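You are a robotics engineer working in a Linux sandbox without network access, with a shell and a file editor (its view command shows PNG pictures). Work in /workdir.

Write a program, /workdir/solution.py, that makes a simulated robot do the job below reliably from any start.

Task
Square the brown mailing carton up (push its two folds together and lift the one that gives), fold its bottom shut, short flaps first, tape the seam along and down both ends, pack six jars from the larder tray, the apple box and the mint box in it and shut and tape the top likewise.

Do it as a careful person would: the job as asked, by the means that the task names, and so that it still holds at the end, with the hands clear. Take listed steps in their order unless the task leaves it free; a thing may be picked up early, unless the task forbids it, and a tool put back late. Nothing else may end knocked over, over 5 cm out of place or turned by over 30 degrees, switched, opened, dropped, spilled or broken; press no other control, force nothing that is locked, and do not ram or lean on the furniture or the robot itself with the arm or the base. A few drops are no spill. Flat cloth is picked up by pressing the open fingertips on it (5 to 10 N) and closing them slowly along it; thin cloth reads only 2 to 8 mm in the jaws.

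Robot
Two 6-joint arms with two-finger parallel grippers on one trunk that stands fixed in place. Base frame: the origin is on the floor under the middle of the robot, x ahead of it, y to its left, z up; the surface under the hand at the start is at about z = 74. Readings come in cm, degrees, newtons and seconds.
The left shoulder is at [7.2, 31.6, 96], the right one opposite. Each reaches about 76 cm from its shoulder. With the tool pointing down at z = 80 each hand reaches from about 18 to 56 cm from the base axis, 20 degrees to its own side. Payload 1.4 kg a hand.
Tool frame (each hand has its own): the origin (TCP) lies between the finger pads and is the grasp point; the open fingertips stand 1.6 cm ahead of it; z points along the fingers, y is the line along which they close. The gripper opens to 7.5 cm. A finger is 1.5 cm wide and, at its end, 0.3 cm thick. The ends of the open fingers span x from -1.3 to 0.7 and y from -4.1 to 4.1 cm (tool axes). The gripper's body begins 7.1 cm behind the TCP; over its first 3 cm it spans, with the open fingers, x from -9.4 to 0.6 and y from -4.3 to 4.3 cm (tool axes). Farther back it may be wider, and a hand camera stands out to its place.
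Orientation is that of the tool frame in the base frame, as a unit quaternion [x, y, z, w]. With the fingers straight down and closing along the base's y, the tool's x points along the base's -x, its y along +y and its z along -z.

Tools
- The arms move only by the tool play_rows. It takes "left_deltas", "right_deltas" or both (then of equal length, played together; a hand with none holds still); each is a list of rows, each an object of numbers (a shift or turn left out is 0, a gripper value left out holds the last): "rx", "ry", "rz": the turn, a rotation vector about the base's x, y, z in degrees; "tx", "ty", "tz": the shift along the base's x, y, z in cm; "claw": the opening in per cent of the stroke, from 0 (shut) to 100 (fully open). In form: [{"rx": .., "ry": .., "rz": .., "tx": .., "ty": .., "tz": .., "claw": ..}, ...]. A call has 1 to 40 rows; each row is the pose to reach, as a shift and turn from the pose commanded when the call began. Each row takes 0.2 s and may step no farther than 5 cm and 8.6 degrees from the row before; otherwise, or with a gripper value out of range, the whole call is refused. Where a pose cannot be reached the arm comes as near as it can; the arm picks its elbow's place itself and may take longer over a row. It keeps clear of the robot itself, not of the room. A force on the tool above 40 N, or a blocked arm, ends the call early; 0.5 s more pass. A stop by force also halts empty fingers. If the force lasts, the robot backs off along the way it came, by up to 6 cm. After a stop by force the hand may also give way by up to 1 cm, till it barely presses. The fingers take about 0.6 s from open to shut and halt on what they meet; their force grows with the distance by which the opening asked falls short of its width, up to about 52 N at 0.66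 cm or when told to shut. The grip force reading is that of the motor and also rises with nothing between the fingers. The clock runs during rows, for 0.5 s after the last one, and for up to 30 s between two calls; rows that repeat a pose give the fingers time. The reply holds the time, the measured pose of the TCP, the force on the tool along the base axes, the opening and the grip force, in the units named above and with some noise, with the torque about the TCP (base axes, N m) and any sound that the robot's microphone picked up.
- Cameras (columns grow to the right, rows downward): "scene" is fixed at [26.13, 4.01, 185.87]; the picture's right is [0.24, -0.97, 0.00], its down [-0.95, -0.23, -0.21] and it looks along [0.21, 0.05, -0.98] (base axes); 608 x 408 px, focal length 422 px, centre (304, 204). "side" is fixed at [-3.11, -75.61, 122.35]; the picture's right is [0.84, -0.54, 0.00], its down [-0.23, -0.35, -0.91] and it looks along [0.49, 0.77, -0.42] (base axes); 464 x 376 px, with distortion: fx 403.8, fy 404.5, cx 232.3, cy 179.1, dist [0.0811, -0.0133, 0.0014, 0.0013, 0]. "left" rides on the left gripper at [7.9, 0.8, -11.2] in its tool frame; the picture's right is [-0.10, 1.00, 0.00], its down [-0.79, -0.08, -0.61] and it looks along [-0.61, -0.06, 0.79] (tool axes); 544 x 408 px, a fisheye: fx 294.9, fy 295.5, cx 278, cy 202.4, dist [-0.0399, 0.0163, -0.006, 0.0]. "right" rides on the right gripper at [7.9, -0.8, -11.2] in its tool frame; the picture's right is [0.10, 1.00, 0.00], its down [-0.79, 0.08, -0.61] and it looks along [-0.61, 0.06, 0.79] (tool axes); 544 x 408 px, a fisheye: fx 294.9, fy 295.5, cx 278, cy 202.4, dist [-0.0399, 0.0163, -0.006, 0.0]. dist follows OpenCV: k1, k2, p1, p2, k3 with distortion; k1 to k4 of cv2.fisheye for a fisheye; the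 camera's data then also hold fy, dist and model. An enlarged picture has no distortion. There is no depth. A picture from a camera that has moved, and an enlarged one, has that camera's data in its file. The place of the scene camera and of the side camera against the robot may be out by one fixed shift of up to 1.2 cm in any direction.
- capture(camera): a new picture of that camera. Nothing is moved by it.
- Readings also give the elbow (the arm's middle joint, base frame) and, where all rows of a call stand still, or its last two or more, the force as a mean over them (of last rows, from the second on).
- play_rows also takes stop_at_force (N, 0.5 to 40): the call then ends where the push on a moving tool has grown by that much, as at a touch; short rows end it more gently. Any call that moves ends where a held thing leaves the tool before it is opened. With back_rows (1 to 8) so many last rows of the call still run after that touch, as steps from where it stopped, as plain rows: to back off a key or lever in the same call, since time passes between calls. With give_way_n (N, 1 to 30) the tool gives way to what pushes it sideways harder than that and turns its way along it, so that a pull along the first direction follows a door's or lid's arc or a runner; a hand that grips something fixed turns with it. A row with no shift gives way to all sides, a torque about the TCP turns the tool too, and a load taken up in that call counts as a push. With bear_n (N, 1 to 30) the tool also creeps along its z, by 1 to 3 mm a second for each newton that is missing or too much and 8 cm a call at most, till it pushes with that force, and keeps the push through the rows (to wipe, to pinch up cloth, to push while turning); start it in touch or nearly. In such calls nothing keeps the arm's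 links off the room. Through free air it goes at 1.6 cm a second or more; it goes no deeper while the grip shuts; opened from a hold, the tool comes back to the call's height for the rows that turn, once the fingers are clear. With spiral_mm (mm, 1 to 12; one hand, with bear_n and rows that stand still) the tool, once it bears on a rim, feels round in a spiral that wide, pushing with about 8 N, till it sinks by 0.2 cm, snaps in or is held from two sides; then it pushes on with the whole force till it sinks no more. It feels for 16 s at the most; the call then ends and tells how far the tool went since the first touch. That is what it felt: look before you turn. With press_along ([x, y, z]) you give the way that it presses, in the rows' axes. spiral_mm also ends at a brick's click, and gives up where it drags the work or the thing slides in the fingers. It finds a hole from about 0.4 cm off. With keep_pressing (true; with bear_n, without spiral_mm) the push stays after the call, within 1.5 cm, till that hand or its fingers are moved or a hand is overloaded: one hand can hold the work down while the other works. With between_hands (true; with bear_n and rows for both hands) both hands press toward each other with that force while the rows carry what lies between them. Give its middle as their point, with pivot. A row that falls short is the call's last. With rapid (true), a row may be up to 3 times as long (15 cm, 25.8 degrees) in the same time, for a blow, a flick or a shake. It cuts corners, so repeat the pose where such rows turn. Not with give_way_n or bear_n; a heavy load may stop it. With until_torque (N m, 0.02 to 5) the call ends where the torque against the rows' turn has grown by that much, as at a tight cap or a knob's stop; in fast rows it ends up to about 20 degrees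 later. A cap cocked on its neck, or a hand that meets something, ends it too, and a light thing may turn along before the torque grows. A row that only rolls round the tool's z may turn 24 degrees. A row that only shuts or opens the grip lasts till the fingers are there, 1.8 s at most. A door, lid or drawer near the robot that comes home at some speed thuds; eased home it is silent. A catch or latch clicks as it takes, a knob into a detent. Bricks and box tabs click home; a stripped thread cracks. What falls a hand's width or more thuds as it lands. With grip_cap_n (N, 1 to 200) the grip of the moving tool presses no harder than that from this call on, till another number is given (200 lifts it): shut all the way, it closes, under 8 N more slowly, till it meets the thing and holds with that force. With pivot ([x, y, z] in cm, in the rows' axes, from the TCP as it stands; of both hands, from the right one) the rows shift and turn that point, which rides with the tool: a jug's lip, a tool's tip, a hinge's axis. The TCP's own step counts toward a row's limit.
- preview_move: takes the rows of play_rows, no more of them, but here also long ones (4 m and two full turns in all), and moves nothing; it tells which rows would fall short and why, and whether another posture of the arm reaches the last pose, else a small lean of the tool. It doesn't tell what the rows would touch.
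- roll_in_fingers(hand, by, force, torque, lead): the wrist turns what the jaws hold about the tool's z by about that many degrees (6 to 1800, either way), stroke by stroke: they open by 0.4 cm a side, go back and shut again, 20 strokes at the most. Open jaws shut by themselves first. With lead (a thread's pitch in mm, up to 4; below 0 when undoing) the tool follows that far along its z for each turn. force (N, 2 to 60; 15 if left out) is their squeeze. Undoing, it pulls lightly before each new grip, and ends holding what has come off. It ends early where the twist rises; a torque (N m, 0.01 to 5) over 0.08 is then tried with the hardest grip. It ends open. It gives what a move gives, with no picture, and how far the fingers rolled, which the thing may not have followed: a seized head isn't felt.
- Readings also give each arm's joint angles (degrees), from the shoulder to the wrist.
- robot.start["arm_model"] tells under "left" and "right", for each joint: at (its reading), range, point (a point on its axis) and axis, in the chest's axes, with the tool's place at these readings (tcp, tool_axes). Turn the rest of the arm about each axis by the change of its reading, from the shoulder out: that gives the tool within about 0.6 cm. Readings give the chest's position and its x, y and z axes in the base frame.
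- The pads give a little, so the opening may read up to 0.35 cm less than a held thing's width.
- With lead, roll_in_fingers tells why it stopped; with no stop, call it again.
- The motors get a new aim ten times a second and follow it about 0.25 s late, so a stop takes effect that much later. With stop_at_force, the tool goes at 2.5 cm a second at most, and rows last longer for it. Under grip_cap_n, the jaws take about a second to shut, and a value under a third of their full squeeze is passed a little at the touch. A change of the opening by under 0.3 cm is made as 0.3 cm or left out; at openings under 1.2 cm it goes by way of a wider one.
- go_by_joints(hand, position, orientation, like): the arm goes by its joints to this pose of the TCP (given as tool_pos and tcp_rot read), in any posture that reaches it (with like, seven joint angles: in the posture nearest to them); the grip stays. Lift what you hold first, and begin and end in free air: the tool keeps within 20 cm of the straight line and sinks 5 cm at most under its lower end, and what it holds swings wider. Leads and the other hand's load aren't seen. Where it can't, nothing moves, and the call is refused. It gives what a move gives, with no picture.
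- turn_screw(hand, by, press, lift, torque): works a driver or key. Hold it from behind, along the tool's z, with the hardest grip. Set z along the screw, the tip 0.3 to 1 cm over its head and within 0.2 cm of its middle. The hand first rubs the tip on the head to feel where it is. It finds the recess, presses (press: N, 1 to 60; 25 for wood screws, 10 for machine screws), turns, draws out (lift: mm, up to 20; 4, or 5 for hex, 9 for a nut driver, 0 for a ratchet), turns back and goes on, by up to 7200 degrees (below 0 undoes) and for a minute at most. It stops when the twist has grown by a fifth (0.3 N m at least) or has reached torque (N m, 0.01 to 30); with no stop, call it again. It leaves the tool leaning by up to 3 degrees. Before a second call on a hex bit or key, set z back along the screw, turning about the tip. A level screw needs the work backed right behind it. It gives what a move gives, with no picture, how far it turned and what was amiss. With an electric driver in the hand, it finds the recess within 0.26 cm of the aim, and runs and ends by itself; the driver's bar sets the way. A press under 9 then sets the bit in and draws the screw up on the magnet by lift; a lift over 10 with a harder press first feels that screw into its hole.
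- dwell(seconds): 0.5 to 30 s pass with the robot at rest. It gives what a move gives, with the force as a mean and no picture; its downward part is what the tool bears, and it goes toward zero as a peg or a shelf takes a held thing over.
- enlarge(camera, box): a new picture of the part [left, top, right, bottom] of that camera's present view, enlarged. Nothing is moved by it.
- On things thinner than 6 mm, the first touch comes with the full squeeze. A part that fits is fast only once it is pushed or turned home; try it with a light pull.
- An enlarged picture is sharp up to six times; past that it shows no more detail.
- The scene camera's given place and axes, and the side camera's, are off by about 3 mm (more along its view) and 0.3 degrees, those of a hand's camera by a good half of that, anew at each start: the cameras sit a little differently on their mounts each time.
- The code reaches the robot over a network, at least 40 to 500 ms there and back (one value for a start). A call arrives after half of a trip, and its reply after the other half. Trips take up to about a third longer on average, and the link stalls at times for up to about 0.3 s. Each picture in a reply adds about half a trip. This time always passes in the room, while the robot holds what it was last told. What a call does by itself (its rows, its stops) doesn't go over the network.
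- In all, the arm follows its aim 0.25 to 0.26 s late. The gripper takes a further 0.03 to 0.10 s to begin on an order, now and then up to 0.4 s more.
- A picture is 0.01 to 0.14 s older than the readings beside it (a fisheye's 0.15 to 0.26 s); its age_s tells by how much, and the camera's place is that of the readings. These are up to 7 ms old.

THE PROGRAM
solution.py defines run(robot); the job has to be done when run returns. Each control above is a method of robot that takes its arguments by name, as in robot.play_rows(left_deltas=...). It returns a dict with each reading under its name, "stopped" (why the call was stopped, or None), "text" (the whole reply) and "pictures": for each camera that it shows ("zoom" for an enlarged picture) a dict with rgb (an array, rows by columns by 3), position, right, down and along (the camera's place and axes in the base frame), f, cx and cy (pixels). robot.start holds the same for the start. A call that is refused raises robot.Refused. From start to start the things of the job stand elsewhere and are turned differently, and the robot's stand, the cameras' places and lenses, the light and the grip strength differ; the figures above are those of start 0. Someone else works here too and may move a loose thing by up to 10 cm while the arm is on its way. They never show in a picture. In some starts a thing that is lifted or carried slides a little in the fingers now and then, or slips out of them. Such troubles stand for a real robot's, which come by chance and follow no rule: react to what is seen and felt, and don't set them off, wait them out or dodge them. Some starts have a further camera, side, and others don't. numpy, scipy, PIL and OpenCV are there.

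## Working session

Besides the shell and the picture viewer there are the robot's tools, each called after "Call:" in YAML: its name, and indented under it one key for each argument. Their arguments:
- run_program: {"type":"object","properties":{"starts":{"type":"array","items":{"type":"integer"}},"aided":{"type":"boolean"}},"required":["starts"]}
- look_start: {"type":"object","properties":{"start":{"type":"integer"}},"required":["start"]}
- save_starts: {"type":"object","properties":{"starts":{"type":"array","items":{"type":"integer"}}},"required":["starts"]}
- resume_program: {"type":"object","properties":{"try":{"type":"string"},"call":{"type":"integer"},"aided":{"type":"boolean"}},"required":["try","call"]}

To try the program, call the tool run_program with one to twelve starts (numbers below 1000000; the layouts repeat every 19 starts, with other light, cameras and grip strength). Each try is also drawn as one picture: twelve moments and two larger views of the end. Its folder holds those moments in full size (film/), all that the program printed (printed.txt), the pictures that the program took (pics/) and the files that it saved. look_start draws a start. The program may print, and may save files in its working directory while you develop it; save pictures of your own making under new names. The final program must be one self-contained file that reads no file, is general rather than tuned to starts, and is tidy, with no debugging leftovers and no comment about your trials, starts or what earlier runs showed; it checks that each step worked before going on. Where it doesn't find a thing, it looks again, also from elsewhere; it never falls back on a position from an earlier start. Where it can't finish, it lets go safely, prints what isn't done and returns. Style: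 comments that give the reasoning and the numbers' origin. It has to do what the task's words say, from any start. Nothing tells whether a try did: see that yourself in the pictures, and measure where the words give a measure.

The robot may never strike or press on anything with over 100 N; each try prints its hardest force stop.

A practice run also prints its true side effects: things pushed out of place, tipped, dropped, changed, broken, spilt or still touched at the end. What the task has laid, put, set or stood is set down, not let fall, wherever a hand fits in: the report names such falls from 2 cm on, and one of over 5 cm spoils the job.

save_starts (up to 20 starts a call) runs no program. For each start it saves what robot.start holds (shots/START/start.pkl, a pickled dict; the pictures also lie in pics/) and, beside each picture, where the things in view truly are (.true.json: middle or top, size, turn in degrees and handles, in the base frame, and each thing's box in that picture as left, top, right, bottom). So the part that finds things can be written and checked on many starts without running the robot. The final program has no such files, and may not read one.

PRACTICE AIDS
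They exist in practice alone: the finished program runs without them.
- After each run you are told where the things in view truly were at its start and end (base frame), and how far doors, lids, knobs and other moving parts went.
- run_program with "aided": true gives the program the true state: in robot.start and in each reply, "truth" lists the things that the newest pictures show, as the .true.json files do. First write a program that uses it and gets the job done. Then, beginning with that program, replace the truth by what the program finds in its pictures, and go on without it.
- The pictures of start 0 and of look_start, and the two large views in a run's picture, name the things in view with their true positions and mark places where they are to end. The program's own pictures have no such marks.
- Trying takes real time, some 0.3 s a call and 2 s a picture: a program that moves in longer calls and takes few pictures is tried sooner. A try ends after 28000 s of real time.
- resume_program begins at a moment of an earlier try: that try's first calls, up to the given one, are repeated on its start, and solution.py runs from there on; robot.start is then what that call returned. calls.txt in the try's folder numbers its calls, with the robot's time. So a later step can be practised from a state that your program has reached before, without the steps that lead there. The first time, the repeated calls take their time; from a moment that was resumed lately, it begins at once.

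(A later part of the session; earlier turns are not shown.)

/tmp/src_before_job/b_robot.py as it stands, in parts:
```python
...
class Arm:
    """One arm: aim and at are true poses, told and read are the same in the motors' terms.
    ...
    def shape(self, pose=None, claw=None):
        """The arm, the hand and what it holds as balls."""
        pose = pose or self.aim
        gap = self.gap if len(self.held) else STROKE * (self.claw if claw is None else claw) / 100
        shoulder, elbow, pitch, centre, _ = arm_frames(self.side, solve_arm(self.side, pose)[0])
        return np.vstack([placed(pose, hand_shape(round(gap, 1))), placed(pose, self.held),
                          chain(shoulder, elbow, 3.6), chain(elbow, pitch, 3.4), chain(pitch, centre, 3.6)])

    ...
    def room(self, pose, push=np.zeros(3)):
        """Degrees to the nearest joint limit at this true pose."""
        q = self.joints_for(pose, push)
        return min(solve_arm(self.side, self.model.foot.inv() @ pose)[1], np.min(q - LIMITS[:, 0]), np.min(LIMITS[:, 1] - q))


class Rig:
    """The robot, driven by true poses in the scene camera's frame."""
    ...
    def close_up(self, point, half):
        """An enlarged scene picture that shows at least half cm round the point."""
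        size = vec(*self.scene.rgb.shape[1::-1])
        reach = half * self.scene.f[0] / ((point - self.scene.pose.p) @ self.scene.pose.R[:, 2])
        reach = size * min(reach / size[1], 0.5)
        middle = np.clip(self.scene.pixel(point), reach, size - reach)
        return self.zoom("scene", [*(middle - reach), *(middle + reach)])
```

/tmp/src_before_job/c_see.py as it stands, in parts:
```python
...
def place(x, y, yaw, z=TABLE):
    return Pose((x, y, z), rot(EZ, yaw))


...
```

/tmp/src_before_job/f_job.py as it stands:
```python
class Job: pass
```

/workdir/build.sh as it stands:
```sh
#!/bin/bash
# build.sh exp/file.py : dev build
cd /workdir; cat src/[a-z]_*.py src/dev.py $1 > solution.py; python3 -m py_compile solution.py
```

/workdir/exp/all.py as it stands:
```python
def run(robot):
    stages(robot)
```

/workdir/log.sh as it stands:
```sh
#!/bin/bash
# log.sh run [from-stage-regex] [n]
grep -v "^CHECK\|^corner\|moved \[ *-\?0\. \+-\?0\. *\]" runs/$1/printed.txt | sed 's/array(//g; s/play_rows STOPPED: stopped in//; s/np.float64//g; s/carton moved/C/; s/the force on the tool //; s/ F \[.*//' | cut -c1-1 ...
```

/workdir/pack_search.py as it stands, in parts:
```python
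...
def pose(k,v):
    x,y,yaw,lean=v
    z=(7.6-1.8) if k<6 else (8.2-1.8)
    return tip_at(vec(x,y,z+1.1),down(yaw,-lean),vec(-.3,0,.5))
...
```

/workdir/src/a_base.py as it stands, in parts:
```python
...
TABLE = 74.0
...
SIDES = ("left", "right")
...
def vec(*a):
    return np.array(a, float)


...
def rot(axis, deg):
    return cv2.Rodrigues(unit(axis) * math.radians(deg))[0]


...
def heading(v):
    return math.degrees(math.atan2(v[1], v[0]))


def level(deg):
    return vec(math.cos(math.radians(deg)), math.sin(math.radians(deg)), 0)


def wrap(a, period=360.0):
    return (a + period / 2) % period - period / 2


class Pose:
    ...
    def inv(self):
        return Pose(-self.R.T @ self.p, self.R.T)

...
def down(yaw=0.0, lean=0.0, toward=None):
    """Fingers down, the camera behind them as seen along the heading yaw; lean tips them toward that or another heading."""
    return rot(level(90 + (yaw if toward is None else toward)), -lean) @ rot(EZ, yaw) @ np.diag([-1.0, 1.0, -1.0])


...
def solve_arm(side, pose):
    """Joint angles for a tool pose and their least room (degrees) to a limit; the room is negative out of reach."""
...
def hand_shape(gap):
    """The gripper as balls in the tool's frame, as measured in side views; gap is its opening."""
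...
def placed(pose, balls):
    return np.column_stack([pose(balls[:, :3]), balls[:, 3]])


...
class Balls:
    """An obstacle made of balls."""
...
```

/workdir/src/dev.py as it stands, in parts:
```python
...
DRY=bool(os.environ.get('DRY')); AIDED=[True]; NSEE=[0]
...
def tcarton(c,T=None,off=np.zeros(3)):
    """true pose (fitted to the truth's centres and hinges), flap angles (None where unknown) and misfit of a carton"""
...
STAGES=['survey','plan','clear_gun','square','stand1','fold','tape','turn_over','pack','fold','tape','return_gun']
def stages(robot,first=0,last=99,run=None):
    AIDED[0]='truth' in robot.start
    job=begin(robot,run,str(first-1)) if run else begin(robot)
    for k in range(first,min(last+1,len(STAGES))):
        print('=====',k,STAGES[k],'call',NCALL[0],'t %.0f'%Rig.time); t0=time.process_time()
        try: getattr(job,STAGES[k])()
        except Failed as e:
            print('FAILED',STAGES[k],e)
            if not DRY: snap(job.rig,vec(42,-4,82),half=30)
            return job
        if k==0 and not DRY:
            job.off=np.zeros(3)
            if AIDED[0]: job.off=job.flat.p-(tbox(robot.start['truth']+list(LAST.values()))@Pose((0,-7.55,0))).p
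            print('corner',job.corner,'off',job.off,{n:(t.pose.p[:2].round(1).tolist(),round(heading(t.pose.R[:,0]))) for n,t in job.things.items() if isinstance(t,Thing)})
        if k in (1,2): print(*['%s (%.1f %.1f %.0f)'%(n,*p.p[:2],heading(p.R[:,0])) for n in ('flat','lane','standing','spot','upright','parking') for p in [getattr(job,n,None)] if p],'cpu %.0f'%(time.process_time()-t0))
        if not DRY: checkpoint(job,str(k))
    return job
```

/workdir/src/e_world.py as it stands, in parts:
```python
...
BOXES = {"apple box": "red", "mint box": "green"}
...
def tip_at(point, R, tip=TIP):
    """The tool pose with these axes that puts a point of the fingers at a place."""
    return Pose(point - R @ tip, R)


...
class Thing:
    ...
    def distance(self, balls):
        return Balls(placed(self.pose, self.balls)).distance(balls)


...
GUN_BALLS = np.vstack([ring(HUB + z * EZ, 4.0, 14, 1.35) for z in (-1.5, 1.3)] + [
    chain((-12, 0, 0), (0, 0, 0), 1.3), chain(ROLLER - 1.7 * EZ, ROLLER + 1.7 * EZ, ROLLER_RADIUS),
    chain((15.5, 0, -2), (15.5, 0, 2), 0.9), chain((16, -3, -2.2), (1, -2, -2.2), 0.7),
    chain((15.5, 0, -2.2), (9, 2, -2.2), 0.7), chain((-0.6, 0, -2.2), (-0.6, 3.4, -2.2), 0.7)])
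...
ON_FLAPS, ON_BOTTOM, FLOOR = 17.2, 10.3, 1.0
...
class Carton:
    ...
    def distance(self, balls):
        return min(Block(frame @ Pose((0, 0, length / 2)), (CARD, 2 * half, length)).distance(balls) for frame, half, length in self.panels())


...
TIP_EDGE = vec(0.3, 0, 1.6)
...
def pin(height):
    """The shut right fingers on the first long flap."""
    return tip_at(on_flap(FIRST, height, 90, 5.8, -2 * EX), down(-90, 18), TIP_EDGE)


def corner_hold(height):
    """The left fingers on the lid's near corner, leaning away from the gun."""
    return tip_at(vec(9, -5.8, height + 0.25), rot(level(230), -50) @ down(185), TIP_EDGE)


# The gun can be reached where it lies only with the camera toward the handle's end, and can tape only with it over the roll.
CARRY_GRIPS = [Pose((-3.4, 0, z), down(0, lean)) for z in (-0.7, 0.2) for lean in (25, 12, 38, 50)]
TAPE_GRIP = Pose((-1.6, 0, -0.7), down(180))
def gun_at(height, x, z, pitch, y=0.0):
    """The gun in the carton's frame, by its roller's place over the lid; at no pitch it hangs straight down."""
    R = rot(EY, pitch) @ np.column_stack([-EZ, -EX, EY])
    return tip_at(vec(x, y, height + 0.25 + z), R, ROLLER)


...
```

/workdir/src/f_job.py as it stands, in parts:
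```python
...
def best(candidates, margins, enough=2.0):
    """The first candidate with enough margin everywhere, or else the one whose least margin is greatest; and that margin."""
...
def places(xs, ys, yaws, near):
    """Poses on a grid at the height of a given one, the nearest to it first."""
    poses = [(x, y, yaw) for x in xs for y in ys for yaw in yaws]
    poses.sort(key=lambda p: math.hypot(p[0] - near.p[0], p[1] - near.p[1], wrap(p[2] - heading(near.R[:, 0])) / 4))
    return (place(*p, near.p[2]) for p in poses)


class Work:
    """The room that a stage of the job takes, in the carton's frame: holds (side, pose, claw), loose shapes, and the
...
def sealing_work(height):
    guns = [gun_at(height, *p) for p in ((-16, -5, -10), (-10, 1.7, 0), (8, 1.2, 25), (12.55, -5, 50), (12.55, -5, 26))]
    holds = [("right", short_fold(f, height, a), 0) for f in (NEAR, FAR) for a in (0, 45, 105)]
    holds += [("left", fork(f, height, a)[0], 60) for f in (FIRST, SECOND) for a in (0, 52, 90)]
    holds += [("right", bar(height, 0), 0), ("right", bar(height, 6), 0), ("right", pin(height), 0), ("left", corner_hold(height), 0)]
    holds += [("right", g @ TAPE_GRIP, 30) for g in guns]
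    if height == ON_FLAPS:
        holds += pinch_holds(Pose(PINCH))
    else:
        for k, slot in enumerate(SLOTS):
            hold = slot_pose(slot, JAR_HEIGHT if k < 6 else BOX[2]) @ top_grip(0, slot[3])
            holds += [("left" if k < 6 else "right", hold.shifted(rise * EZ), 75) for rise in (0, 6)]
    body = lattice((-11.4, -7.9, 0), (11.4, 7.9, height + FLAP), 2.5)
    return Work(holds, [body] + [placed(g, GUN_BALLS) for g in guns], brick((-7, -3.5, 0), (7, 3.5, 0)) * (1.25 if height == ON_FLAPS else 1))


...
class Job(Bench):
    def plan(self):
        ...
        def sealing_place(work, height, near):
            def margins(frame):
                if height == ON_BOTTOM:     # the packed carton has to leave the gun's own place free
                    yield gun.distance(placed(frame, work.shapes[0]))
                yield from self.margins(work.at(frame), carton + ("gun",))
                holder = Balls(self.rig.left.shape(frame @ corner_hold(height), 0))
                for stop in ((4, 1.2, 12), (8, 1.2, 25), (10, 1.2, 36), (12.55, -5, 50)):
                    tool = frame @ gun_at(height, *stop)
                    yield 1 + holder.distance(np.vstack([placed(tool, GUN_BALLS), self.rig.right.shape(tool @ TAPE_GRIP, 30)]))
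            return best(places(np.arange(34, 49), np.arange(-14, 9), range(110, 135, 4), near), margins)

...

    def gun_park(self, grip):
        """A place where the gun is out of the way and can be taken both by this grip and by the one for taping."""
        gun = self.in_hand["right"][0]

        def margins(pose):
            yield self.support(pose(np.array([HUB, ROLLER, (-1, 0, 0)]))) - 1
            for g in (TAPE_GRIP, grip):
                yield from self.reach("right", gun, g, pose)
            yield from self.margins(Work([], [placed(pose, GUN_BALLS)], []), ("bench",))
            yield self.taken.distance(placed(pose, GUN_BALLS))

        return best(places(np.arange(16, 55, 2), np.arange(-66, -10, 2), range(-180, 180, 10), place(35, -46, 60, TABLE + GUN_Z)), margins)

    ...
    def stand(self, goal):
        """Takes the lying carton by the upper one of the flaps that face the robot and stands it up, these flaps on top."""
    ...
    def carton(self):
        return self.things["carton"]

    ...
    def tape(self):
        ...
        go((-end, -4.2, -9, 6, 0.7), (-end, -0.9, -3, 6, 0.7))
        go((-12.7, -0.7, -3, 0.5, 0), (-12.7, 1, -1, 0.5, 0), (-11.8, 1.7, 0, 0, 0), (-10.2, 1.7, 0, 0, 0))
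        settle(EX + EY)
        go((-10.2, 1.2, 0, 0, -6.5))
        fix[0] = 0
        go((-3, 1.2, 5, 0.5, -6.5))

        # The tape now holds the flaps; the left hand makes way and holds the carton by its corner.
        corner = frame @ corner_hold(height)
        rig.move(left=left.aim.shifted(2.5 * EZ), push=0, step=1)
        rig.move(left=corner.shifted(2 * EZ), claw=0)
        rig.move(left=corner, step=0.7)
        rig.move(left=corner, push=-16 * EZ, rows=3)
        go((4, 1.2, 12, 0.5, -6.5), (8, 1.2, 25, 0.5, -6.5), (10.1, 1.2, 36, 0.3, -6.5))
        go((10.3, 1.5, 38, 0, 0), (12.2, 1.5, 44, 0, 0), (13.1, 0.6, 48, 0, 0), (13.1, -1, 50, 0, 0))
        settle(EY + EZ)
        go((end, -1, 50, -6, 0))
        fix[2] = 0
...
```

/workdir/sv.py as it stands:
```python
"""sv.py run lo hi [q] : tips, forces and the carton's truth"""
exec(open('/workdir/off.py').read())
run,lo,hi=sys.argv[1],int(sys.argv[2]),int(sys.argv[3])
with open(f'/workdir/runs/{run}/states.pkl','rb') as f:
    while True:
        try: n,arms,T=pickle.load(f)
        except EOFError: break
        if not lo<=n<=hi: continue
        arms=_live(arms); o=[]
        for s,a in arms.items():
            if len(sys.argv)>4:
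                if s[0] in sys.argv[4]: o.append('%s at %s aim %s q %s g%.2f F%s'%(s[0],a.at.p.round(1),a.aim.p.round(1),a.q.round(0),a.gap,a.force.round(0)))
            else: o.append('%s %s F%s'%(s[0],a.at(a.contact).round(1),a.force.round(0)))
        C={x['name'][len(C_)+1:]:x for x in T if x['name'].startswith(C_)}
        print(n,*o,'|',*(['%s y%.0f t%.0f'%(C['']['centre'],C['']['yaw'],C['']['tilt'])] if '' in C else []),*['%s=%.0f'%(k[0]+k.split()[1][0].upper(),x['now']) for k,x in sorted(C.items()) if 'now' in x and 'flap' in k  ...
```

```bash
cd /workdir && cat > k.py <<'E'
exec(open('/workdir/off.py').read())
S=pickle.load(open('/workdir/shots/0/start.pkl','rb'))
L,R=Arm('left',S),Arm('right',S)
def ch(h,x,way,lean,yaw,y=-6.2): return tip_at(vec(x,y,h+.25),rot(level(way),-lean)@down(yaw),TIP_EDGE)
F=[(place(*p),h) for p,h in (((42,-7,126),ON_FLAPS),((44,-7,118),ON_FLAPS),((45,-7,124),ON_FLAPS),((42,-6,130),ON_FLAPS),((39,-2,118),ON_BOTTOM),((38,-2,126),ON_BOTTOM),((42,0,122),ON_BOTTOM))]
for STOPS in (((-3,1.2,5),(4,1.2,12),(8,1.2,25),(10.1,1.2,36),(12.2,1.5,44),(13.1,.6,48),(13.1,-1,50),(12.55,-5.1,50),(12.55,-5.1,34),(16,-5,30)),
  ((10.1,1.2,50),(12.2,1.5,50),(13.1,-1,50),(12.55,-5.1,50),(12.55,-5.1,36))):
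  G=[]
  for f,h in F:
    b=[]
    for st in STOPS:
        t=f@gun_at(h,*st); b+= [placed(t,GUN_BALLS),R.shape(t@TAPE_GRIP,30)]
    b=np.vstack(b); G.append(Balls(b))
  print([round(min(R.room(f@gun_at(h,*st)@TAPE_GRIP) for st in STOPS)) for f,h in F])
  def ev(c):
    o=[]
    for (f,h),g in zip(F,G):
        p=f@ch(h,*c); r=L.room(p)
        if r<5 or o and min(o[-1])<0: return None
        o.append((round(g.distance(L.shape(p,0)),1),round(r)))
    return o
  out=[]
  for x in (9,4,-1,-6):
   for way in range(150,310,15):
    for lean in (10,25,40,55,68):
      for yaw in range(0,360,20):
        o=ev((x,way,lean,yaw))
        if o: out.append((min(min(a,b/4) for a,b in o),(x,way,lean,yaw),o))
  out.sort(reverse=True); print(*out[:10],sep='\n')
E
time python3 k.py | sed 's/np.float64//g; s/[()]//g'
```

```text
[31, 36, 33, 30, 29, 22, 29]

[31, 36, 33, 30, 29, 22, 29]

real	0m8.141s
user	0m7.143s
sys	0m1.166s
```

```bash
cd /workdir && cat > k.py <<'E'
exec(open('/workdir/off.py').read())
S=pickle.load(open('/workdir/shots/0/start.pkl','rb'))
L,R=Arm('left',S),Arm('right',S)
def ch(h,x,way,lean,yaw,y=-6.2): return tip_at(vec(x,y,h+.25),rot(level(way),-lean)@down(yaw),TIP_EDGE)
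F=[(place(*p),h) for p,h in (((42,-7,126),ON_FLAPS),((44,-7,118),ON_FLAPS),((45,-7,124),ON_FLAPS),((39,-2,118),ON_BOTTOM),((42,0,122),ON_BOTTOM))]
for STOPS in (((4,1.2,12),(8,1.2,25),(10.1,1.2,36),(12.2,1.5,44),(13.1,.6,48),(12.55,-5.1,50),(12.55,-5.1,34)),
  ((10.1,1.2,50),(12.2,1.5,50),(12.55,-5.1,50),(12.55,-5.1,36))):
  for f,h in F:
    b=[]
    for st in STOPS:
        t=f@gun_at(h,*st); b+= [placed(t,GUN_BALLS),R.shape(t@TAPE_GRIP,30)]
    g=Balls(np.vstack(b)); out=[]
    for x in (9,3,-6):
     for way in range(170,310,20):
      for lean in (25,45,60,72):
       for yaw in range(0,360,30):
        p=f@ch(h,x,way,lean,yaw); r=solve_arm('left',p)[1]
        if r>8:
            B=L.shape(p,0); n=len(hand_shape(0.0))
            if (B[:n,2]-B[:n,3]).min()<TABLE+h-3: continue
            a,c=g.distance(B[:n]),g.distance(B[n:]); out.append((round(min(a+1,c,r/4),1),(x,way,lean,yaw),round(a,1),round(c,1),round(r)))
    out.sort(reverse=True); print(f.p[:2],round(heading(f.R[:,0])),*out[:3],sep=' | ')
  print()
E
time python3 k.py | sed 's/np.float64//g; s/[()]//g'
```

```text
[42. -7.] | 126 | 3.0, 9, 230, 72, 240, 3.3, 3.0, 18 | 2.7, 9, 230, 72, 210, 3.3, 2.7, 18 | 2.5, 9, 230, 60, 240, 2.8, 2.5, 29
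[44. -7.] | 118 | -0.1, 9, 230, 72, 240, 3.3, -0.1, 16 | -0.6, 9, 250, 72, 240, 0.1, -0.6, 24 | -0.7, 9, 230, 72, 210, 3.3, -0.7, 16
[45. -7.] | 124 | 1.4, 9, 230, 72, 240, 3.3, 1.4, 17 | 1.1, 9, 250, 72, 240, 0.1, 1.3, 29 | 1.1, 9, 230, 72, 210, 3.3, 1.1, 17
[39. -2.] | 118 | 1.7, 9, 230, 60, 150, 3.1, 1.7, 28 | 1.5, 9, 230, 45, 330, 3.3, 1.5, 24 | 1.1, 9, 230, 25, 330, 1.3, 1.1, 15
[42.  0.] | 122 | 1.4, 9, 230, 60, 150, 3.1, 1.4, 28 | 1.2, 9, 230, 45, 330, 3.3, 1.2, 23 | 1.1, 9, 210, 25, 330, 2.6, 1.1, 16

[42. -7.] | 126 | 3.0, 9, 230, 72, 240, 3.3, 3.0, 18 | 2.7, 9, 230, 72, 210, 3.3, 2.7, 18 | 2.5, 9, 230, 60, 240, 2.8, 2.5, 29
[44. -7.] | 118 | -0.1, 9, 230, 72, 240, 3.3, -0.1, 16 | -0.4, 9, 250, 72, 240, 0.1, -0.4, 24 | -0.4, 9, 230, 72, 210, 3.3, -0.4, 16
[45. -7.] | 124 | 1.5, 9, 230, 72, 240, 3.3, 1.5, 17 | 1.2, 9, 230, 72, 210, 3.3, 1.2, 17 | 1.1, 9, 250, 72, 240, 0.1, 1.4, 29
[39. -2.] | 118 | 2.6, 9, 250, 45, 180, 1.6, 3.1, 49 | 2.4, 9, 230, 25, 330, 2.4, 2.4, 15 | 2.1, 9, 230, 45, 150, 1.2, 2.1, 43
[42.  0.] | 122 | 2.8, 9, 230, 25, 330, 2.4, 2.8, 15 | 2.6, 9, 250, 45, 180, 1.6, 2.9, 49 | 2.2, 9, 230, 60, 150, 3.3, 2.2, 28

real	0m4.114s
user	0m3.679s
sys	0m0.630s
```

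```bash
cd /workdir && python3 - <<'E'
p='src/e_world.py'; s=open(p).read()
a=s.index('def corner_hold('); b=s.index('# The gun can be reached')
s=s[:a]+'''def corner_holds(height):
    """The left fingers on the lid's near corner. The hand leans far out, so that the forearm passes beside the gun's handle."""
    return [tip_at(vec(9, -6, height + 0.25), rot(level(230), -lean) @ down(yaw), TIP_EDGE)
            for lean, yaw in ((50, 185), (60, 150), (65, 240))]


'''+s[b:]
open(p,'w').write(s)
p='src/f_job.py'; s=open(p).read()
s=s.replace(''', ("right", pin(height), 0), ("left", corner_hold(height), 0)]''',''', ("right", pin(height), 0)]''')
a=s.index('                holder = Balls(self.rig.left.shape'); b=s.index('            return best(places(np.arange(34, 49)')
s=s[:a]+'''                yield self.corner_hold(frame, height, ("gun",))[1]
'''+s[b:]
s=s.replace('''    def gun_park(self, grip):''','''    def corner_hold(self, frame, height, ignore=()):
        """The left hand's hold that keeps farthest from the gun on its way round the near end, and its margin."""
        guns = [frame @ gun_at(height, *s) for s in ((8, 1.2, 25), (10, 1.2, 36), (12.5, 1.2, 46), (12.55, -5, 50), (12.55, -5, 36))]
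        swept = Balls(np.vstack([b for g in guns for b in (placed(g, GUN_BALLS), self.rig.right.shape(g @ TAPE_GRIP, 30))]))

        def margins(hold):
            yield swept.distance(self.rig.left.shape(hold, 0)) - 0.6
            yield from self.margins(Work([("left", hold, 0)], [], []), ("carton", *ignore))

        return best([frame @ hold for hold in corner_holds(height)], margins)

    def gun_park(self, grip):''')
s=s.replace('''        corner = frame @ corner_hold(height)
''','''        corner, _ = self.corner_hold(frame, height)
''')
s=s.replace("range(110, 135, 4), near)","range(110, 139, 4), near)")
open(p,'w').write(s)
E
./build.sh exp/all.py && for n in 0 9 1 5 2 6; do python3 dryall.py $n v | grep "LAYOUT\|margins\|LIMIT\|FAIL\|^flat" | grep -v "parking\|tray" | head -12; done
```

```text
LAYOUT 0 (19, 36.5) time 697 calls 313
[1] 0s margins 2.49 2.27 2.07 7.37
flat (41.4 6.1 3) lane (41.5 -1.5 10) standing (42.0 -7.0 126) spot (42.0 -6.0 115) upright (38.0 -2.0 126) cpu 2
LAYOUT 9 (34, 31.5) time 767 calls 352
[1] 0s margins 2.01 1.18 2.77 2.44
flat (49.1 1.2 -23) lane (47.5 -6.0 -15) standing (45.0 -9.0 122) spot (42.0 -6.0 110) upright (42.0 0.0 122) cpu 9
LAYOUT 1 (29, 21.5) time 737 calls 333
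[1] 0s margins 2.49 2.05 2.46 4.16
flat (46.0 -17.8 -23) lane (46.0 -16.5 -15) standing (42.0 -7.0 126) spot (42.0 -6.0 115) upright (38.0 -2.0 126) cpu 0
LAYOUT 5 (29, 41.5) time 733 calls 333
[1] 0s margins 2.49 2.05 2.45 6.9
flat (49.6 11.4 0) lane (49.0 1.5 -10) standing (42.0 -7.0 126) spot (42.0 -6.0 115) upright (38.0 -2.0 126) cpu 2
LAYOUT 2 (24, 26.5) time 706 calls 314
[1] 0s margins 2.49 2.27 2.06 7.37
flat (39.8 -6.8 -20) lane (41.5 -10.5 -10) standing (42.0 -7.0 126) spot (42.0 -6.0 115) upright (38.0 -2.0 126) cpu 0
LAYOUT 6 (24, 21.5) time 724 calls 325
[1] 0s margins 2.49 2.07 2.63 4.16
flat (42.0 -17.1 -6) lane (41.5 -16.5 -5) standing (42.0 -7.0 126) spot (42.0 -6.0 115) upright (37.0 -4.0 118) cpu 2
```

```bash
cd /workdir && cat >> src/dev.py <<'E'
def find_ck(robot):
    """the newest checkpoint that this resumed start comes from"""
    import glob, re
    t=robot.start['time']; out=[]
    for f in glob.glob('/workdir/runs/*/printed.txt'):
        for m in re.finditer(r'CHECKPOINT (\d+) call (\d+) time ([\d.]+)',open(f).read()):
            run=f.split('/')[-2]
            if abs(float(m[3])-t)<3:
                A=pickle.load(open('/workdir/runs/%s/ck_%s.pkl'%(run,m[1]),'rb'))[1][2]['rig'][2]['arms']
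                out.append((round(abs(float(m[3])-t)+sum(np.linalg.norm(A[s][2]['read'][2]['p']-robot.start[s+'_tool_pos']) for s in SIDES),2),-int(run[:3]),run,int(m[1])))
    print('RESUME',min(out)); return min(out)[2:]
def resume(robot,last=99,fix=lambda job:0):
    if robot.start['time']<1: return stages(robot,0,last)
    run,k=find_ck(robot); return stages(robot,k+1,last,run,fix)
E
sed -i 's/^def stages(robot,first=0,last=99,run=None):/def stages(robot,first=0,last=99,run=None,fix=lambda job:0):/; s/^    for k in range(first,min(last+1,len(STAGES))):/    fix(job)\n&/' src/dev.py
cat > exp/r.py <<'E'
def fix(job):
    if not hasattr(job,'spot'): job.spot=place(42,-6,115); job.upright=place(38,-2,126)
def run(robot):
    resume(robot,7,fix)
E
./build.sh exp/r.py
```

```text
(no output)
```

Call:
resume_program:
  try: "055_start19"
  call: 174
  aided: true

```text
start 19: the program ran to its end; ended at 446 s after 27 calls; force stops 0; side effects: none; picture: runs/056_start19/film.png
truly, at the start (base frame, cm): brown mailing carton middle [41.0, 13.6, 74.2], turned -87.0 degrees; jar middle [36.6, 40.7, 77.7], turned -99.0 degrees; brown mailing carton inside top [36.8, 13.4, 81.8], turned -87.0 degrees; jar middle [44.5, 32.3, 77.7], turned -99.0 degrees; jar middle [52.4, 40.7, 77.7], turned -90.0 degrees; jar middle [44.5, 40.7, 77.7], turned -81.0 degrees; jar middle [52.4, 32.3, 77.7], turned -81.0 degrees; jar middle [36.6, 32.3, 77.7], turned -90.0 degrees; apple box middle [39.9, -38.1, 77.6], turned -88.0 degrees; mint box middle [54.3, -39.4, 77.6], turned -67.0 degrees; brown mailing carton back bottom flap middle [33.2, -1.8, 75.1], turned to 0.0 degrees (shut 90.0, open 0.0); brown mailing carton right bottom flap middle [33.7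, -5.3, 74.4], turned to -0.0 degrees (shut 90.0, open 0.0); brown mailing carton front bottom flap middle [32.4, 13.2, 74.2], turned to 0.0 degrees (shut 90.0, open 0.0); brown mailing carton back wall middle [41.8, -1.3, 75.1], turned to 178.0 degrees (shut 90.0, open 0.0); brown mailing carton left bottom flap middle [32.6, 16.7, 74.8], turned to 0.0 degrees (shut 90.0, open 0.0); brown mailing carton right wall middle [42.0, -4.9, 74.4], turned to 2.0 degrees (shut 90.0, open 0.0)
truly, at the end (base frame, cm): brown mailing carton middle [43.5, 2.8, 79.0], turned -54.0 degrees; jar middle [36.6, 40.7, 77.7], turned -99.0 degrees; brown mailing carton inside top [37.3, -1.8, 74.8], turned -54.0 degrees; jar middle [44.5, 32.3, 77.7], turned -99.0 degrees; jar middle [52.4, 40.7, 77.7], turned -90.0 degrees; jar middle [44.5, 40.7, 77.7], turned -81.0 degrees; jar middle [52.4, 32.3, 77.7], turned -81.0 degrees; jar middle [36.6, 32.3, 77.7], turned -90.0 degrees; apple box middle [39.9, -38.1, 77.6], turned -88.0 degrees; mint box middle [54.3, -39.4, 77.6], turned -67.0 degrees; red tape gun middle [25.3, -39.3, 76.9], turned 60.0 degrees; larder tray middle [44.5, 36.5, 74.7], turned -90.0 degrees; brown mailing carton back top flap middle [31.5, -6.7, 87.6], turned to 1.1 degrees (shut 90.0, open 0.0); brown mailing carton right top flap middle [44.1, -11.0, 87.2], turned to -0.0 degrees (shut 90.0, open 0.0); brown mailing carton left top flap middle [30.9, 7.0, 87.2], turned to 1.1 degrees (shut 90.0, open 0.0); brown mailing carton right wall middle [44.1, -11.0, 79.0], turned to 88.1 degrees (shut 90.0, open 0.0)
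truly, parts that move: brown mailing carton back bottom flap turns from 90 (shut) to 0 (open) degrees: 0 at the start, -11.9 to 90.4 on the way, 90.3 at the end; brown mailing carton right bottom flap turns from 90 (shut) to 0 (open) degrees: -0 at the start, -0 to 109.1 on the way, 89.9 at the end; brown mailing carton front bottom flap turns from 90 (shut) to 0 (open) degrees: 0 at the start, -0.6 to 90.3 on the way, 90.2 at the end; brown mailing carton back wall turns from 90 (shut) to 0 (open) degrees: 178 at the start, 45 to 178 on the way, 91.9 at the end; brown mailing carton left bottom flap turns from 90 (shut) to 0 (open) degrees: 0 at the start, 0 to 104.8 on the way, 89.9 at the end; brown mailing carton right wall turns from 90 (shut) to 0 (open) degrees: 2 at the start, 2 to 135 on the way, 88.1 at the end; brown mailing carton left wall turns from 90 (shut) to 0 (open) degrees: 2 at the start, 2 to 101.2 on the way, 88.1 at the end; brown mailing carton left top flap turns from 90 (shut) to 0 (open) degrees: 0 at the start, 0 to 1.3 on the way, 1.1 at the end
RESUME (np.float64(0.04), -55, '055_start19', 6)
===== 7 turn_over call 174 t 0
[176] 386s carton moved [-0.2  0.1  0. ] -1.5 at [42.2 -5.9] 132 flaps [90, None, 90, 90] skew -2 fit 0.4 F [1. 0. 1.] [-0. -1. -0.]
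  [177] LIMIT right room -1.3 at row 20/22 [ 48.71 -23.76  91.79] [ -7.  57.  47.  89.  37. -40.]
[178] 392s carton moved [ 0.  -0.1  0. ] 1.2 at [42.3 -5.8] 133 flaps [90, 90, None, None] skew -2 fit 0.3 F [-0.  1. -0.] [-4.  1.  0.]
[190] 415s carton moved [-0.3  0.  -0.7] -0.8 at [49.2 -3. ] 114 flaps [None, 0, 0, 1] skew 2 fit 0.1 F [-1.  0. -0.] [1. 0. 1.]
[192] 422s carton moved [ 0.2  0.  -0. ] 0.3 at [49.1 -2.8] 114 flaps [1, 0, 0, 1] skew -2 fit 0.6 F [-0.  0.  2.] [ 1. -0.  0.]
[200] 444s carton moved [0.  0.2 0. ] 0.3 at [37.9 -2.1] 126 flaps [1, 0, None, 1] skew 2 fit 0.5 F [-2. -1. -2.] [0. 1. 0.]
CHECKPOINT 7 call 201 time 446.1
```

```bash
cd /workdir && python3 - <<'E'
p='src/dev.py'; s=open(p).read()
s+='''
_pack_one=Job.pack_one
def _pack2(self,side,choice,slot):
    _pack_one(self,side,choice,slot)
    if DRY or not AIDED[0]: return
    self.rig.close_up(self.carton.pose(0,0,8),16); P=tcarton(self.carton,None,self.off)[0] or self.carton.pose
    o=[(np.linalg.norm(P.inv()(t['centre']+self.off)[:2]-slot[:2]),P.inv()(t['centre']+self.off),t) for t in Rig.truth if t['name'] in ('jar',*BOXES)]
    if o: d,p,t=min(o,key=lambda e:e[0]); self.note('   true place off',p[:2]-slot[:2],'z',p[2],'tilt',t.get('tilt'),'yaw',round(wrap(t['yaw']-heading(P.R[:,0])-slot[2],180)) if t['name']!='jar' else '')
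Job.pack_one=_pack2
'''
open(p,'w').write(s)
E
sed -i 's/resume(robot,7,fix)/resume(robot,99,fix)/' exp/r.py; ./build.sh exp/r.py
```

```text
(no output)
```

Call:
resume_program:
  try: "056_start19"
  call: 201
  aided: true

```text
start 19: the program ran to its end; ended at 897 s after 208 calls; force stops 0; side effects: none; picture: runs/057_start19/film.png
truly, at the start (base frame, cm): brown mailing carton middle [41.0, 13.6, 74.2], turned -87.0 degrees; jar middle [36.6, 40.7, 77.7], turned -99.0 degrees; brown mailing carton inside top [36.8, 13.4, 81.8], turned -87.0 degrees; jar middle [44.5, 32.3, 77.7], turned -99.0 degrees; jar middle [52.4, 40.7, 77.7], turned -90.0 degrees; jar middle [44.5, 40.7, 77.7], turned -81.0 degrees; jar middle [52.4, 32.3, 77.7], turned -81.0 degrees; jar middle [36.6, 32.3, 77.7], turned -90.0 degrees; apple box middle [39.9, -38.1, 77.6], turned -88.0 degrees; mint box middle [54.3, -39.4, 77.6], turned -67.0 degrees; brown mailing carton back bottom flap middle [33.2, -1.8, 75.1], turned to 0.0 degrees (shut 90.0, open 0.0); brown mailing carton right bottom flap middle [33.7, -5.3, 74.4], turned to -0.0 degrees (shut 90.0, open 0.0); brown mailing carton front bottom flap middle [32.4, 13.2, 74.2], turned to 0.0 degrees (shut 90.0, open 0.0); brown mailing carton back wall middle [41.8, -1.3, 75.1], turned to 178.0 degrees (shut 90.0, open 0.0); brown mailing carton left bottom flap middle [32.6, 16.7, 74.8], turned to 0.0 degrees (shut 90.0, open 0.0); brown mailing carton right wall middle [42.0, -4.9, 74.4], turned to 2.0 degrees (shut 90.0, open 0.0)
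truly, at the end (base frame, cm): brown mailing carton middle [41.9, 3.8, 79.0], turned -51.0 degrees; jar middle [28.7, 2.6, 78.0], turned -97.0 degrees; jar middle [38.0, 4.1, 77.9], turned 153.0 degrees; jar middle [32.1, 6.2, 78.0], turned -146.0 degrees; jar middle [33.1, -0.4, 77.9], turned -75.0 degrees; jar middle [34.1, -6.0, 77.9], turned -41.0 degrees; apple box middle [43.5, -5.4, 78.3], turned -50.0 degrees; mint box middle [38.9, -8.7, 78.3], turned -102.0 degrees; red tape gun middle [25.3, -39.8, 76.9], turned 60.0 degrees; larder tray middle [44.5, 36.5, 74.7], turned -90.0 degrees; brown mailing carton back wall middle [30.3, -6.3, 79.0], turned to 91.9 degrees (shut 90.0, open 0.0); brown mailing carton right wall middle [43.1, -9.9, 79.0], turned to 88.1 degrees (shut 90.0, open 0.0); brown mailing carton right top flap middle [40.6, -7.0, 83.4], turned to 90.0 degrees (shut 90.0, open 0.0); brown mailing carton left wall middle [29.0, 7.4, 79.0], turned to 88.1 degrees (shut 90.0, open 0.0); brown mailing carton back top flap middle [33.2, -3.9, 83.8], turned to 90.3 degrees (shut 90.0, open 0.0); brown mailing carton left top flap middle [31.5, 4.6, 83.4], turned to 90.0 degrees (shut 90.0, open 0.0)
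truly, parts that move: brown mailing carton back bottom flap turns from 90 (shut) to 0 (open) degrees: 0 at the start, 0 to 90.3 on the way, 90 at the end; brown mailing carton right bottom flap turns from 90 (shut) to 0 (open) degrees: -0 at the start, -0 to 90 on the way, 89.7 at the end; brown mailing carton front bottom flap turns from 90 (shut) to 0 (open) degrees: 0 at the start, 0 to 90.3 on the way, 90 at the end; brown mailing carton back wall turns from 90 (shut) to 0 (open) degrees: 178 at the start, 91.9 to 178 on the way, 91.9 at the end; brown mailing carton left bottom flap turns from 90 (shut) to 0 (open) degrees: 0 at the start, 0 to 90 on the way, 89.7 at the end; brown mailing carton right wall turns from 90 (shut) to 0 (open) degrees: 2 at the start, 2 to 88.1 on the way, 88.1 at the end; brown mailing carton front top flap turns from 90 (shut) to 0 (open) degrees: 0.1 at the start, -10.3 to 90.3 on the way, 90.3 at the end; brown mailing carton right top flap turns from 90 (shut) to 0 (open) degrees: -0 at the start, -2.2 to 101.4 on the way, 90 at the end
 skew -2 fit 0.5 F [-0.  1.  0.] [1. 0. 0.]
[346] 754s carton moved [-0.6  0.   0. ] -0.1 at [37.2 -1.8] 131 flaps [46, 55, -2, -1] skew -2 fit 0.5 F [-0. -1.  1.] [ 0. -1. -2.]
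[350] 763s carton moved [0.7 0.2 0. ] -1.8 at [36.7 -1.5] 130 flaps [97, 85, None, -1] skew -2 fit 0.5 F [-2.  1.  1.] [ 2. -3.  6.]
[354] 771s carton moved [ 0.1 -0.   0. ] 0.9 at [36.6 -1.4] 131 flaps [97, None, 48, -1] skew -2 fit 0.5 F [1. 0. 4.] [ 2. -4.  4.]
[357] 779s carton moved [0.1 0.1 0. ] -0.3 at [36.5 -1.3] 130 flaps [90, 90, 90, -1] skew -2 fit 0.5 F [0. 1. 6.] [1. 1. 1.]
[363] 788s carton moved [0.  0.1 0. ] 0.2 at [36.4 -1.3] 131 flaps [90, 90, 90, -1] skew -2 fit 0.5 F [-1.  1. -0.] [-0.  0. 14.]
[367] 796s carton moved [-0. -0.  0.] -0.3 at [36.5 -1.4] 130 flaps [90, 90, 90, 44] skew -2 fit 0.5 F [-1. -0.  6.] [-1.  1. 13.]
  [369] | left hand out of reach, approached as far as the arm can: row 3 (row 3: the arm would meet the robot's body; short by 2.2 cm and 5.0 degrees)
CHECKPOINT 9 call 371 time 804.7
===== 10 tape call 371 t 805
[373] 812s search gun fisheye ('moved', array([-0.05, -0.27])) ('err', array([ 0.01, -0.03,  0.  ]), 1.3)
[378] 819s carton moved [-0.  -0.1  0. ] 0.6 at [36.6 -1.3] 131 flaps [90, None, 90, 90] skew -2 fit 0.5 F [ 0. -0. 18.] [ 1. -0. -5.]
[380] 828s carton moved [ 0. -0.  0.] 0.0 at [36.6 -1.3] 131 flaps [90, None, 90, 90] skew -2 fit 0.5 F [ 1.  0. 18.] [-0.  0. -3.]
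[381] 831s roller [-13.67  -0.12  -4.75]
  [382] | heard: rip
[382] 833s roller [-12.04   0.16  -4.86]
  [383] | heard: rip, rip
[383] 835s roller [-11.35  -0.17  -0.11]
[384] 838s roller [-10.38  -0.3    2.14]
[385] 840s roller [-10.11   0.83   0.52]
  [386] | heard: rip
[386] 843s roller [-3.05  0.62  0.47]
  [391] | heard: rip, rip, rip
[391] 854s roller [10.12  0.74  0.35]
[392] 857s roller [13.22 -0.09 -0.68]
[393] 859s roller [9.57 1.12 0.43]
  [394] | heard: snap
[394] 862s roller [6.11 2.08 0.36]
[395] 863s roller [5.53 1.64 0.28]
[396] 865s roller [4.94 0.9  0.14]
  [397] | heard: rip
[397] 866s roller [ 4.88 -0.02 -0.02]
  [398] | heard: rip
[398] 868s roller [16.18 -0.28 -4.71]
  [401] | heard: snap
[401] 878s roller [-6.32 -0.23  6.44]
[407] 895s carton moved [-0.   0.2  0. ] -0.6 at [36.5 -1.4] 130 flaps [None, 90, None, 90] skew -2 fit 0.5 F [0. 1. 0.] [ 1. -0. -1.]
FAILED tape the tape does not hold the flaps
[409] T : C [41.9, 3.8, 79.0] yaw -51 tilt 90; backT=90; backW=92; leftW=88; red tape gun [25.3, -39.8, 76.9] yaw 60 tilt 0; rightT=90; rightW=88
```

```bash
cd /workdir && ./log.sh 057_start19 "===== 8" 60 | grep -v "search\|packed"; python3 sv.py 057_start19 385 398 r | cut -c1-170; ls runs/057_start19 | head -80 | tr '\n' ' '
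```

```text
===== 8 pack call 201 t 0
[208] 456s C [ 0.2 -0.1  0. ] 0.8 at [37.8 -1.9] 127 flaps [1, None, 0, None] skew -2 fit 0.5
  [211]  row 3 (left hand): changed by as much as was asked; the c
[216] 474s    true place off [-0.43 -1.37] z 4.0 tilt 0 yaw 
[223] 486s C [0.5 0.6 0. ] 2.5 at [37.1 -1.9] 130 flaps [-2, 0, None, -1] skew -2 fit 0.5
[231] 504s    true place off [-0.52 -0.03] z 3.9 tilt 7 yaw 
[238] 516s C [ 0.2 -0.1  0. ] 0.0 at [37.  -1.7] 130 flaps [-2, None, 0, None] skew -2 fit 0.5
[246] 533s    true place off [ 0.03 -0.24] z 4.0 tilt 0 yaw 
[253] 545s C [ 0.4 -0.2  0. ] 1.9 at [36.9 -1.3] 132 flaps [-1, None, -2, -1] skew -2 fit 0.5
[261] 563s    true place off [-0.31 -0.27] z 3.9 tilt 6 yaw 
[268] 574s C [0.1 0.  0. ] -0.5 at [36.8 -1.2] 131 flaps [-1, None, -2, None] skew -2 fit 0.5
  [271]  row 3 (left hand): changed by as much as was asked; the c
[276] 594s    true place off [ 0.17 -0.28] z 3.9 tilt 5 yaw 
[283] 606s C [-0.2  0.1  0. ] -0.3 at [36.8 -1.4] 131 flaps [-1, 0, -2, -1] skew 0 fit 0.5
[291] 625s    true place off [ 0.23 -0.11] z 3.9 tilt 6 yaw 
[299] 643s C [-0. -0.  0.] -0.7 at [36.9 -1.4] 130 flaps [None, 0, None, -1] skew 2 fit 0.5
[307] 660s    true place off [ 0.04 -0.2 ] z 4.3 tilt 0 yaw 1
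[313] 677s nearer [ 54.   -39.66  81.2 ] 2.02
[325] 703s C [-0.  0.  0.] 0.1 at [36.9 -1.4] 130 flaps [-1, 0, None, -1] skew 2 fit 0.5
[333] 720s    true place off [ 0.14 -0.17] z 4.3 tilt 0 yaw 0
===== 9 fold call 334 t 722
[336] 725s C [-0. -0.  0.] 0.0 at [36.9 -1.4] 130 flaps [None, -2, -2, -1] skew 2 fit 0.5
[340] 736s C [0. 0. 0.] 0.0 at [36.9 -1.4] 130 flaps [-1, 55, -2, -1] skew 2 fit 0.5
[342] 744s C [ 0.  -0.1  0. ] 1.2 at [36.9 -1.4] 132 flaps [-1, 55, -2, -1] skew -2 fit 0.5
[346] 754s C [-0.6  0.   0. ] -0.1 at [37.2 -1.8] 131 flaps [46, 55, -2, -1] skew -2 fit 0.5
[350] 763s C [0.7 0.2 0. ] -1.8 at [36.7 -1.5] 130 flaps [97, 85, None, -1] skew -2 fit 0.5
[354] 771s C [ 0.1 -0.   0. ] 0.9 at [36.6 -1.4] 131 flaps [97, None, 48, -1] skew -2 fit 0.5
[357] 779s C [0.1 0.1 0. ] -0.3 at [36.5 -1.3] 130 flaps [90, 90, 90, -1] skew -2 fit 0.5
[363] 788s C [0.  0.1 0. ] 0.2 at [36.4 -1.3] 131 flaps [90, 90, 90, -1] skew -2 fit 0.5
[367] 796s C [-0. -0.  0.] -0.3 at [36.5 -1.4] 130 flaps [90, 90, 90, 44] skew -2 fit 0.5
  [369] | left hand out of reach, approached as far as the arm can: row 3 (row 3: the arm would meet the robot's body; short by 2.2 cm and 5.0 degrees
===== 10 tape call 371 t 805
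[378] 819s C [-0.  -0.1  0. ] 0.6 at [36.6 -1.3] 131 flaps [90, None, 90, 90] skew -2 fit 0.5
[380] 828s C [ 0. -0.  0.] 0.0 at [36.6 -1.3] 131 flaps [90, None, 90, 90] skew -2 fit 0.5
[381] 831s roller [-13.67  -0.12  -4.75]
  [382] | heard: rip
[382] 833s roller [-12.04   0.16  -4.86]
  [383] | heard: rip, rip
[383] 835s roller [-11.35  -0.17  -0.11]
[384] 838s roller [-10.38  -0.3    2.14]
[385] 840s roller [-10.11   0.83   0.52]
  [386] | heard: rip
385 r at [ 45.9 -11.2 103.1] aim [ 46.  -11.1 103.8] q [ 17.  -3. 141. -44.  66.  -0.] g2.18 F[-1. -1.  3.] | [41.9, 3.8, 79.0] y-51 t90 bT=90 fT=90 lB=90 lT=90
386 r at [ 40.2  -4.5 103.3] aim [ 40.3  -4.5 104. ] q [ 35.  -8. 145. -44.  85.  -5.] g2.18 F[ 1. -1.  1.] | [41.9, 3.8, 79.0] y-51 t90 bT=90 fT=90 lB=90 lT=90
387 r at [ 40.2  -4.5 103.3] aim [ 40.3  -4.5 104. ] q [ 35.  -8. 145. -44.  85.  -5.] g2.18 F[1. 0. 2.] | [41.9, 3.8, 79.0] y-51 t90 bT=90 fT=90 lT=90 rT=90
388 r at [ 40.2  -4.5 103.3] aim [ 40.3  -4.5 104. ] q [ 35.  -8. 145. -44.  85.  -5.] g2.18 F[ 0. -1.  2.] | [41.9, 3.8, 79.0] y-51 t90 bT=90 fB=90 fT=90 lB=90 lT=90
389 r at [ 40.2  -4.5 103.3] aim [ 40.3  -4.5 104. ] q [ 35.  -8. 145. -44.  85.  -5.] g2.18 F[ 0. -0.  1.] | [41.9, 3.8, 79.0] y-51 t90 bT=90 fB=90 fT=90 lB=90 lT=90
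390 r at [ 40.2  -4.5 103.3] aim [ 40.3  -4.5 104. ] q [ 35.  -8. 145. -44.  85.  -5.] g2.18 F[-0. -1.  2.] | [41.9, 3.8, 79.0] y-51 t90 bT=90 fB=90 fT=90 lB=90 lT=90
391 r at [ 25.2  12.6 101.5] aim [ 25.4  12.8 102.4] q [ 81.  11. 131. -49. 130. -33.] g2.18 F[-0. -2.  2.] | [41.9, 3.8, 79.0] y-51 t90 bT=90 fB=90 fT=90 lB=90 lT=90
392 r at [21.  17.9 98.2] aim [21.  17.9 97.8] q [ 90.  28. 120. -58. 139. -48.] g2.18 F[-1. -0. -3.] | [41.9, 3.8, 79.0] y-51 t90 bT=90 fB=90 fT=90 lB=90 lT=90
393 r at [22.4 16.2 97.9] aim [21.3 17.5 97.8] q [ 88.  28. 122. -56. 142. -53.] g2.18 F[ 1.  0. -4.] | [41.9, 3.8, 79.0] y-51 t90 bT=90 fB=90 fT=90 lB=90 lT=90
394 r at [22.9 15.4 94.6] aim [21.3 17.5 93.7] q [ 88.  35. 123. -64. 144. -65.] g2.18 F[-1.  1.  7.] | [41.9, 3.8, 79.0] y-51 t90 bT=90 fB=90 fT=90 lB=90 lT=90
395 r at [24.2 13.9 96.5] aim [22.7 15.9 95.1] q [ 86.  29. 127. -64. 141. -58.] g2.18 F[-1.  2.  7.] | [41.9, 3.8, 79.0] y-51 t90 bT=90 fB=90 fT=90 lB=90 lT=90
396 r at [25.9 12.2 98.3] aim [24.2 14.2 96.3] q [ 83.  23. 131. -65. 138. -52.] g2.21 F[-1.  2.  9.] | [41.9, 3.8, 79.0] y-51 t90 bT=90 fB=90 fT=90 lB=90 lT=90
397 r at [ 27.6  10.4 100.1] aim [25.8 12.4 97.2] q [ 79.  18. 136. -66. 134. -44.] g2.24 F[-2. -0. 12.] | [41.9, 3.8, 79.0] y-51 t90 bT=90 fB=90 fT=90 lB=90 lT=90
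398 r at [22.7 16.1 97.2] aim [22.7 15.9 96.9] q [ 86.  24. 128. -62. 135. -29.] g2.18 F[ 0. -1. -3.] | [41.9, 3.8, 79.0] y-51 t90 bT=90 fB=90 fT=90 lB=90 lT=90
calls.txt ck_8.pkl ck_9.pkl film film.png find203.pkl find203.png find218.pkl find218.png find233.pkl find233.png find248.pkl find248.png find263.pkl find263.png find278.pkl find278.png find294.pkl find294.png find309.pkl find309.png find320.pkl find320.png find373.pkl find373.png pics printed.txt s00__scene.png s01__side.png see208_carton.pkl see208_carton.png see223_carton.pkl see223_carton.png see238_carton.pkl see238_carton.png see253_carton.pkl see253_carton.png see268_carton.pkl see268_carton.png see283_carton.pkl see283_carton.png see299_carton.pkl see299_carton.png see325_carton.pkl see325_carton.png see336_carton.pkl see336_carton.png see340_carton.pkl see340_carton.png see342_carton.pkl see342_carton.png see346_carton.pkl see346_carton.png see350_carton.pkl see350_carton.png see354_carton.pkl see354_carton.png see357_carton.pkl see357_carton.png see363_carton.pkl see363_carton.png see367_carton.pkl see367_carton.png see378_carton.pkl see378_carton.png see380_carton.pkl see380_carton.png see407_carton.pkl see407_carton.png solution.py states.pkl 
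```

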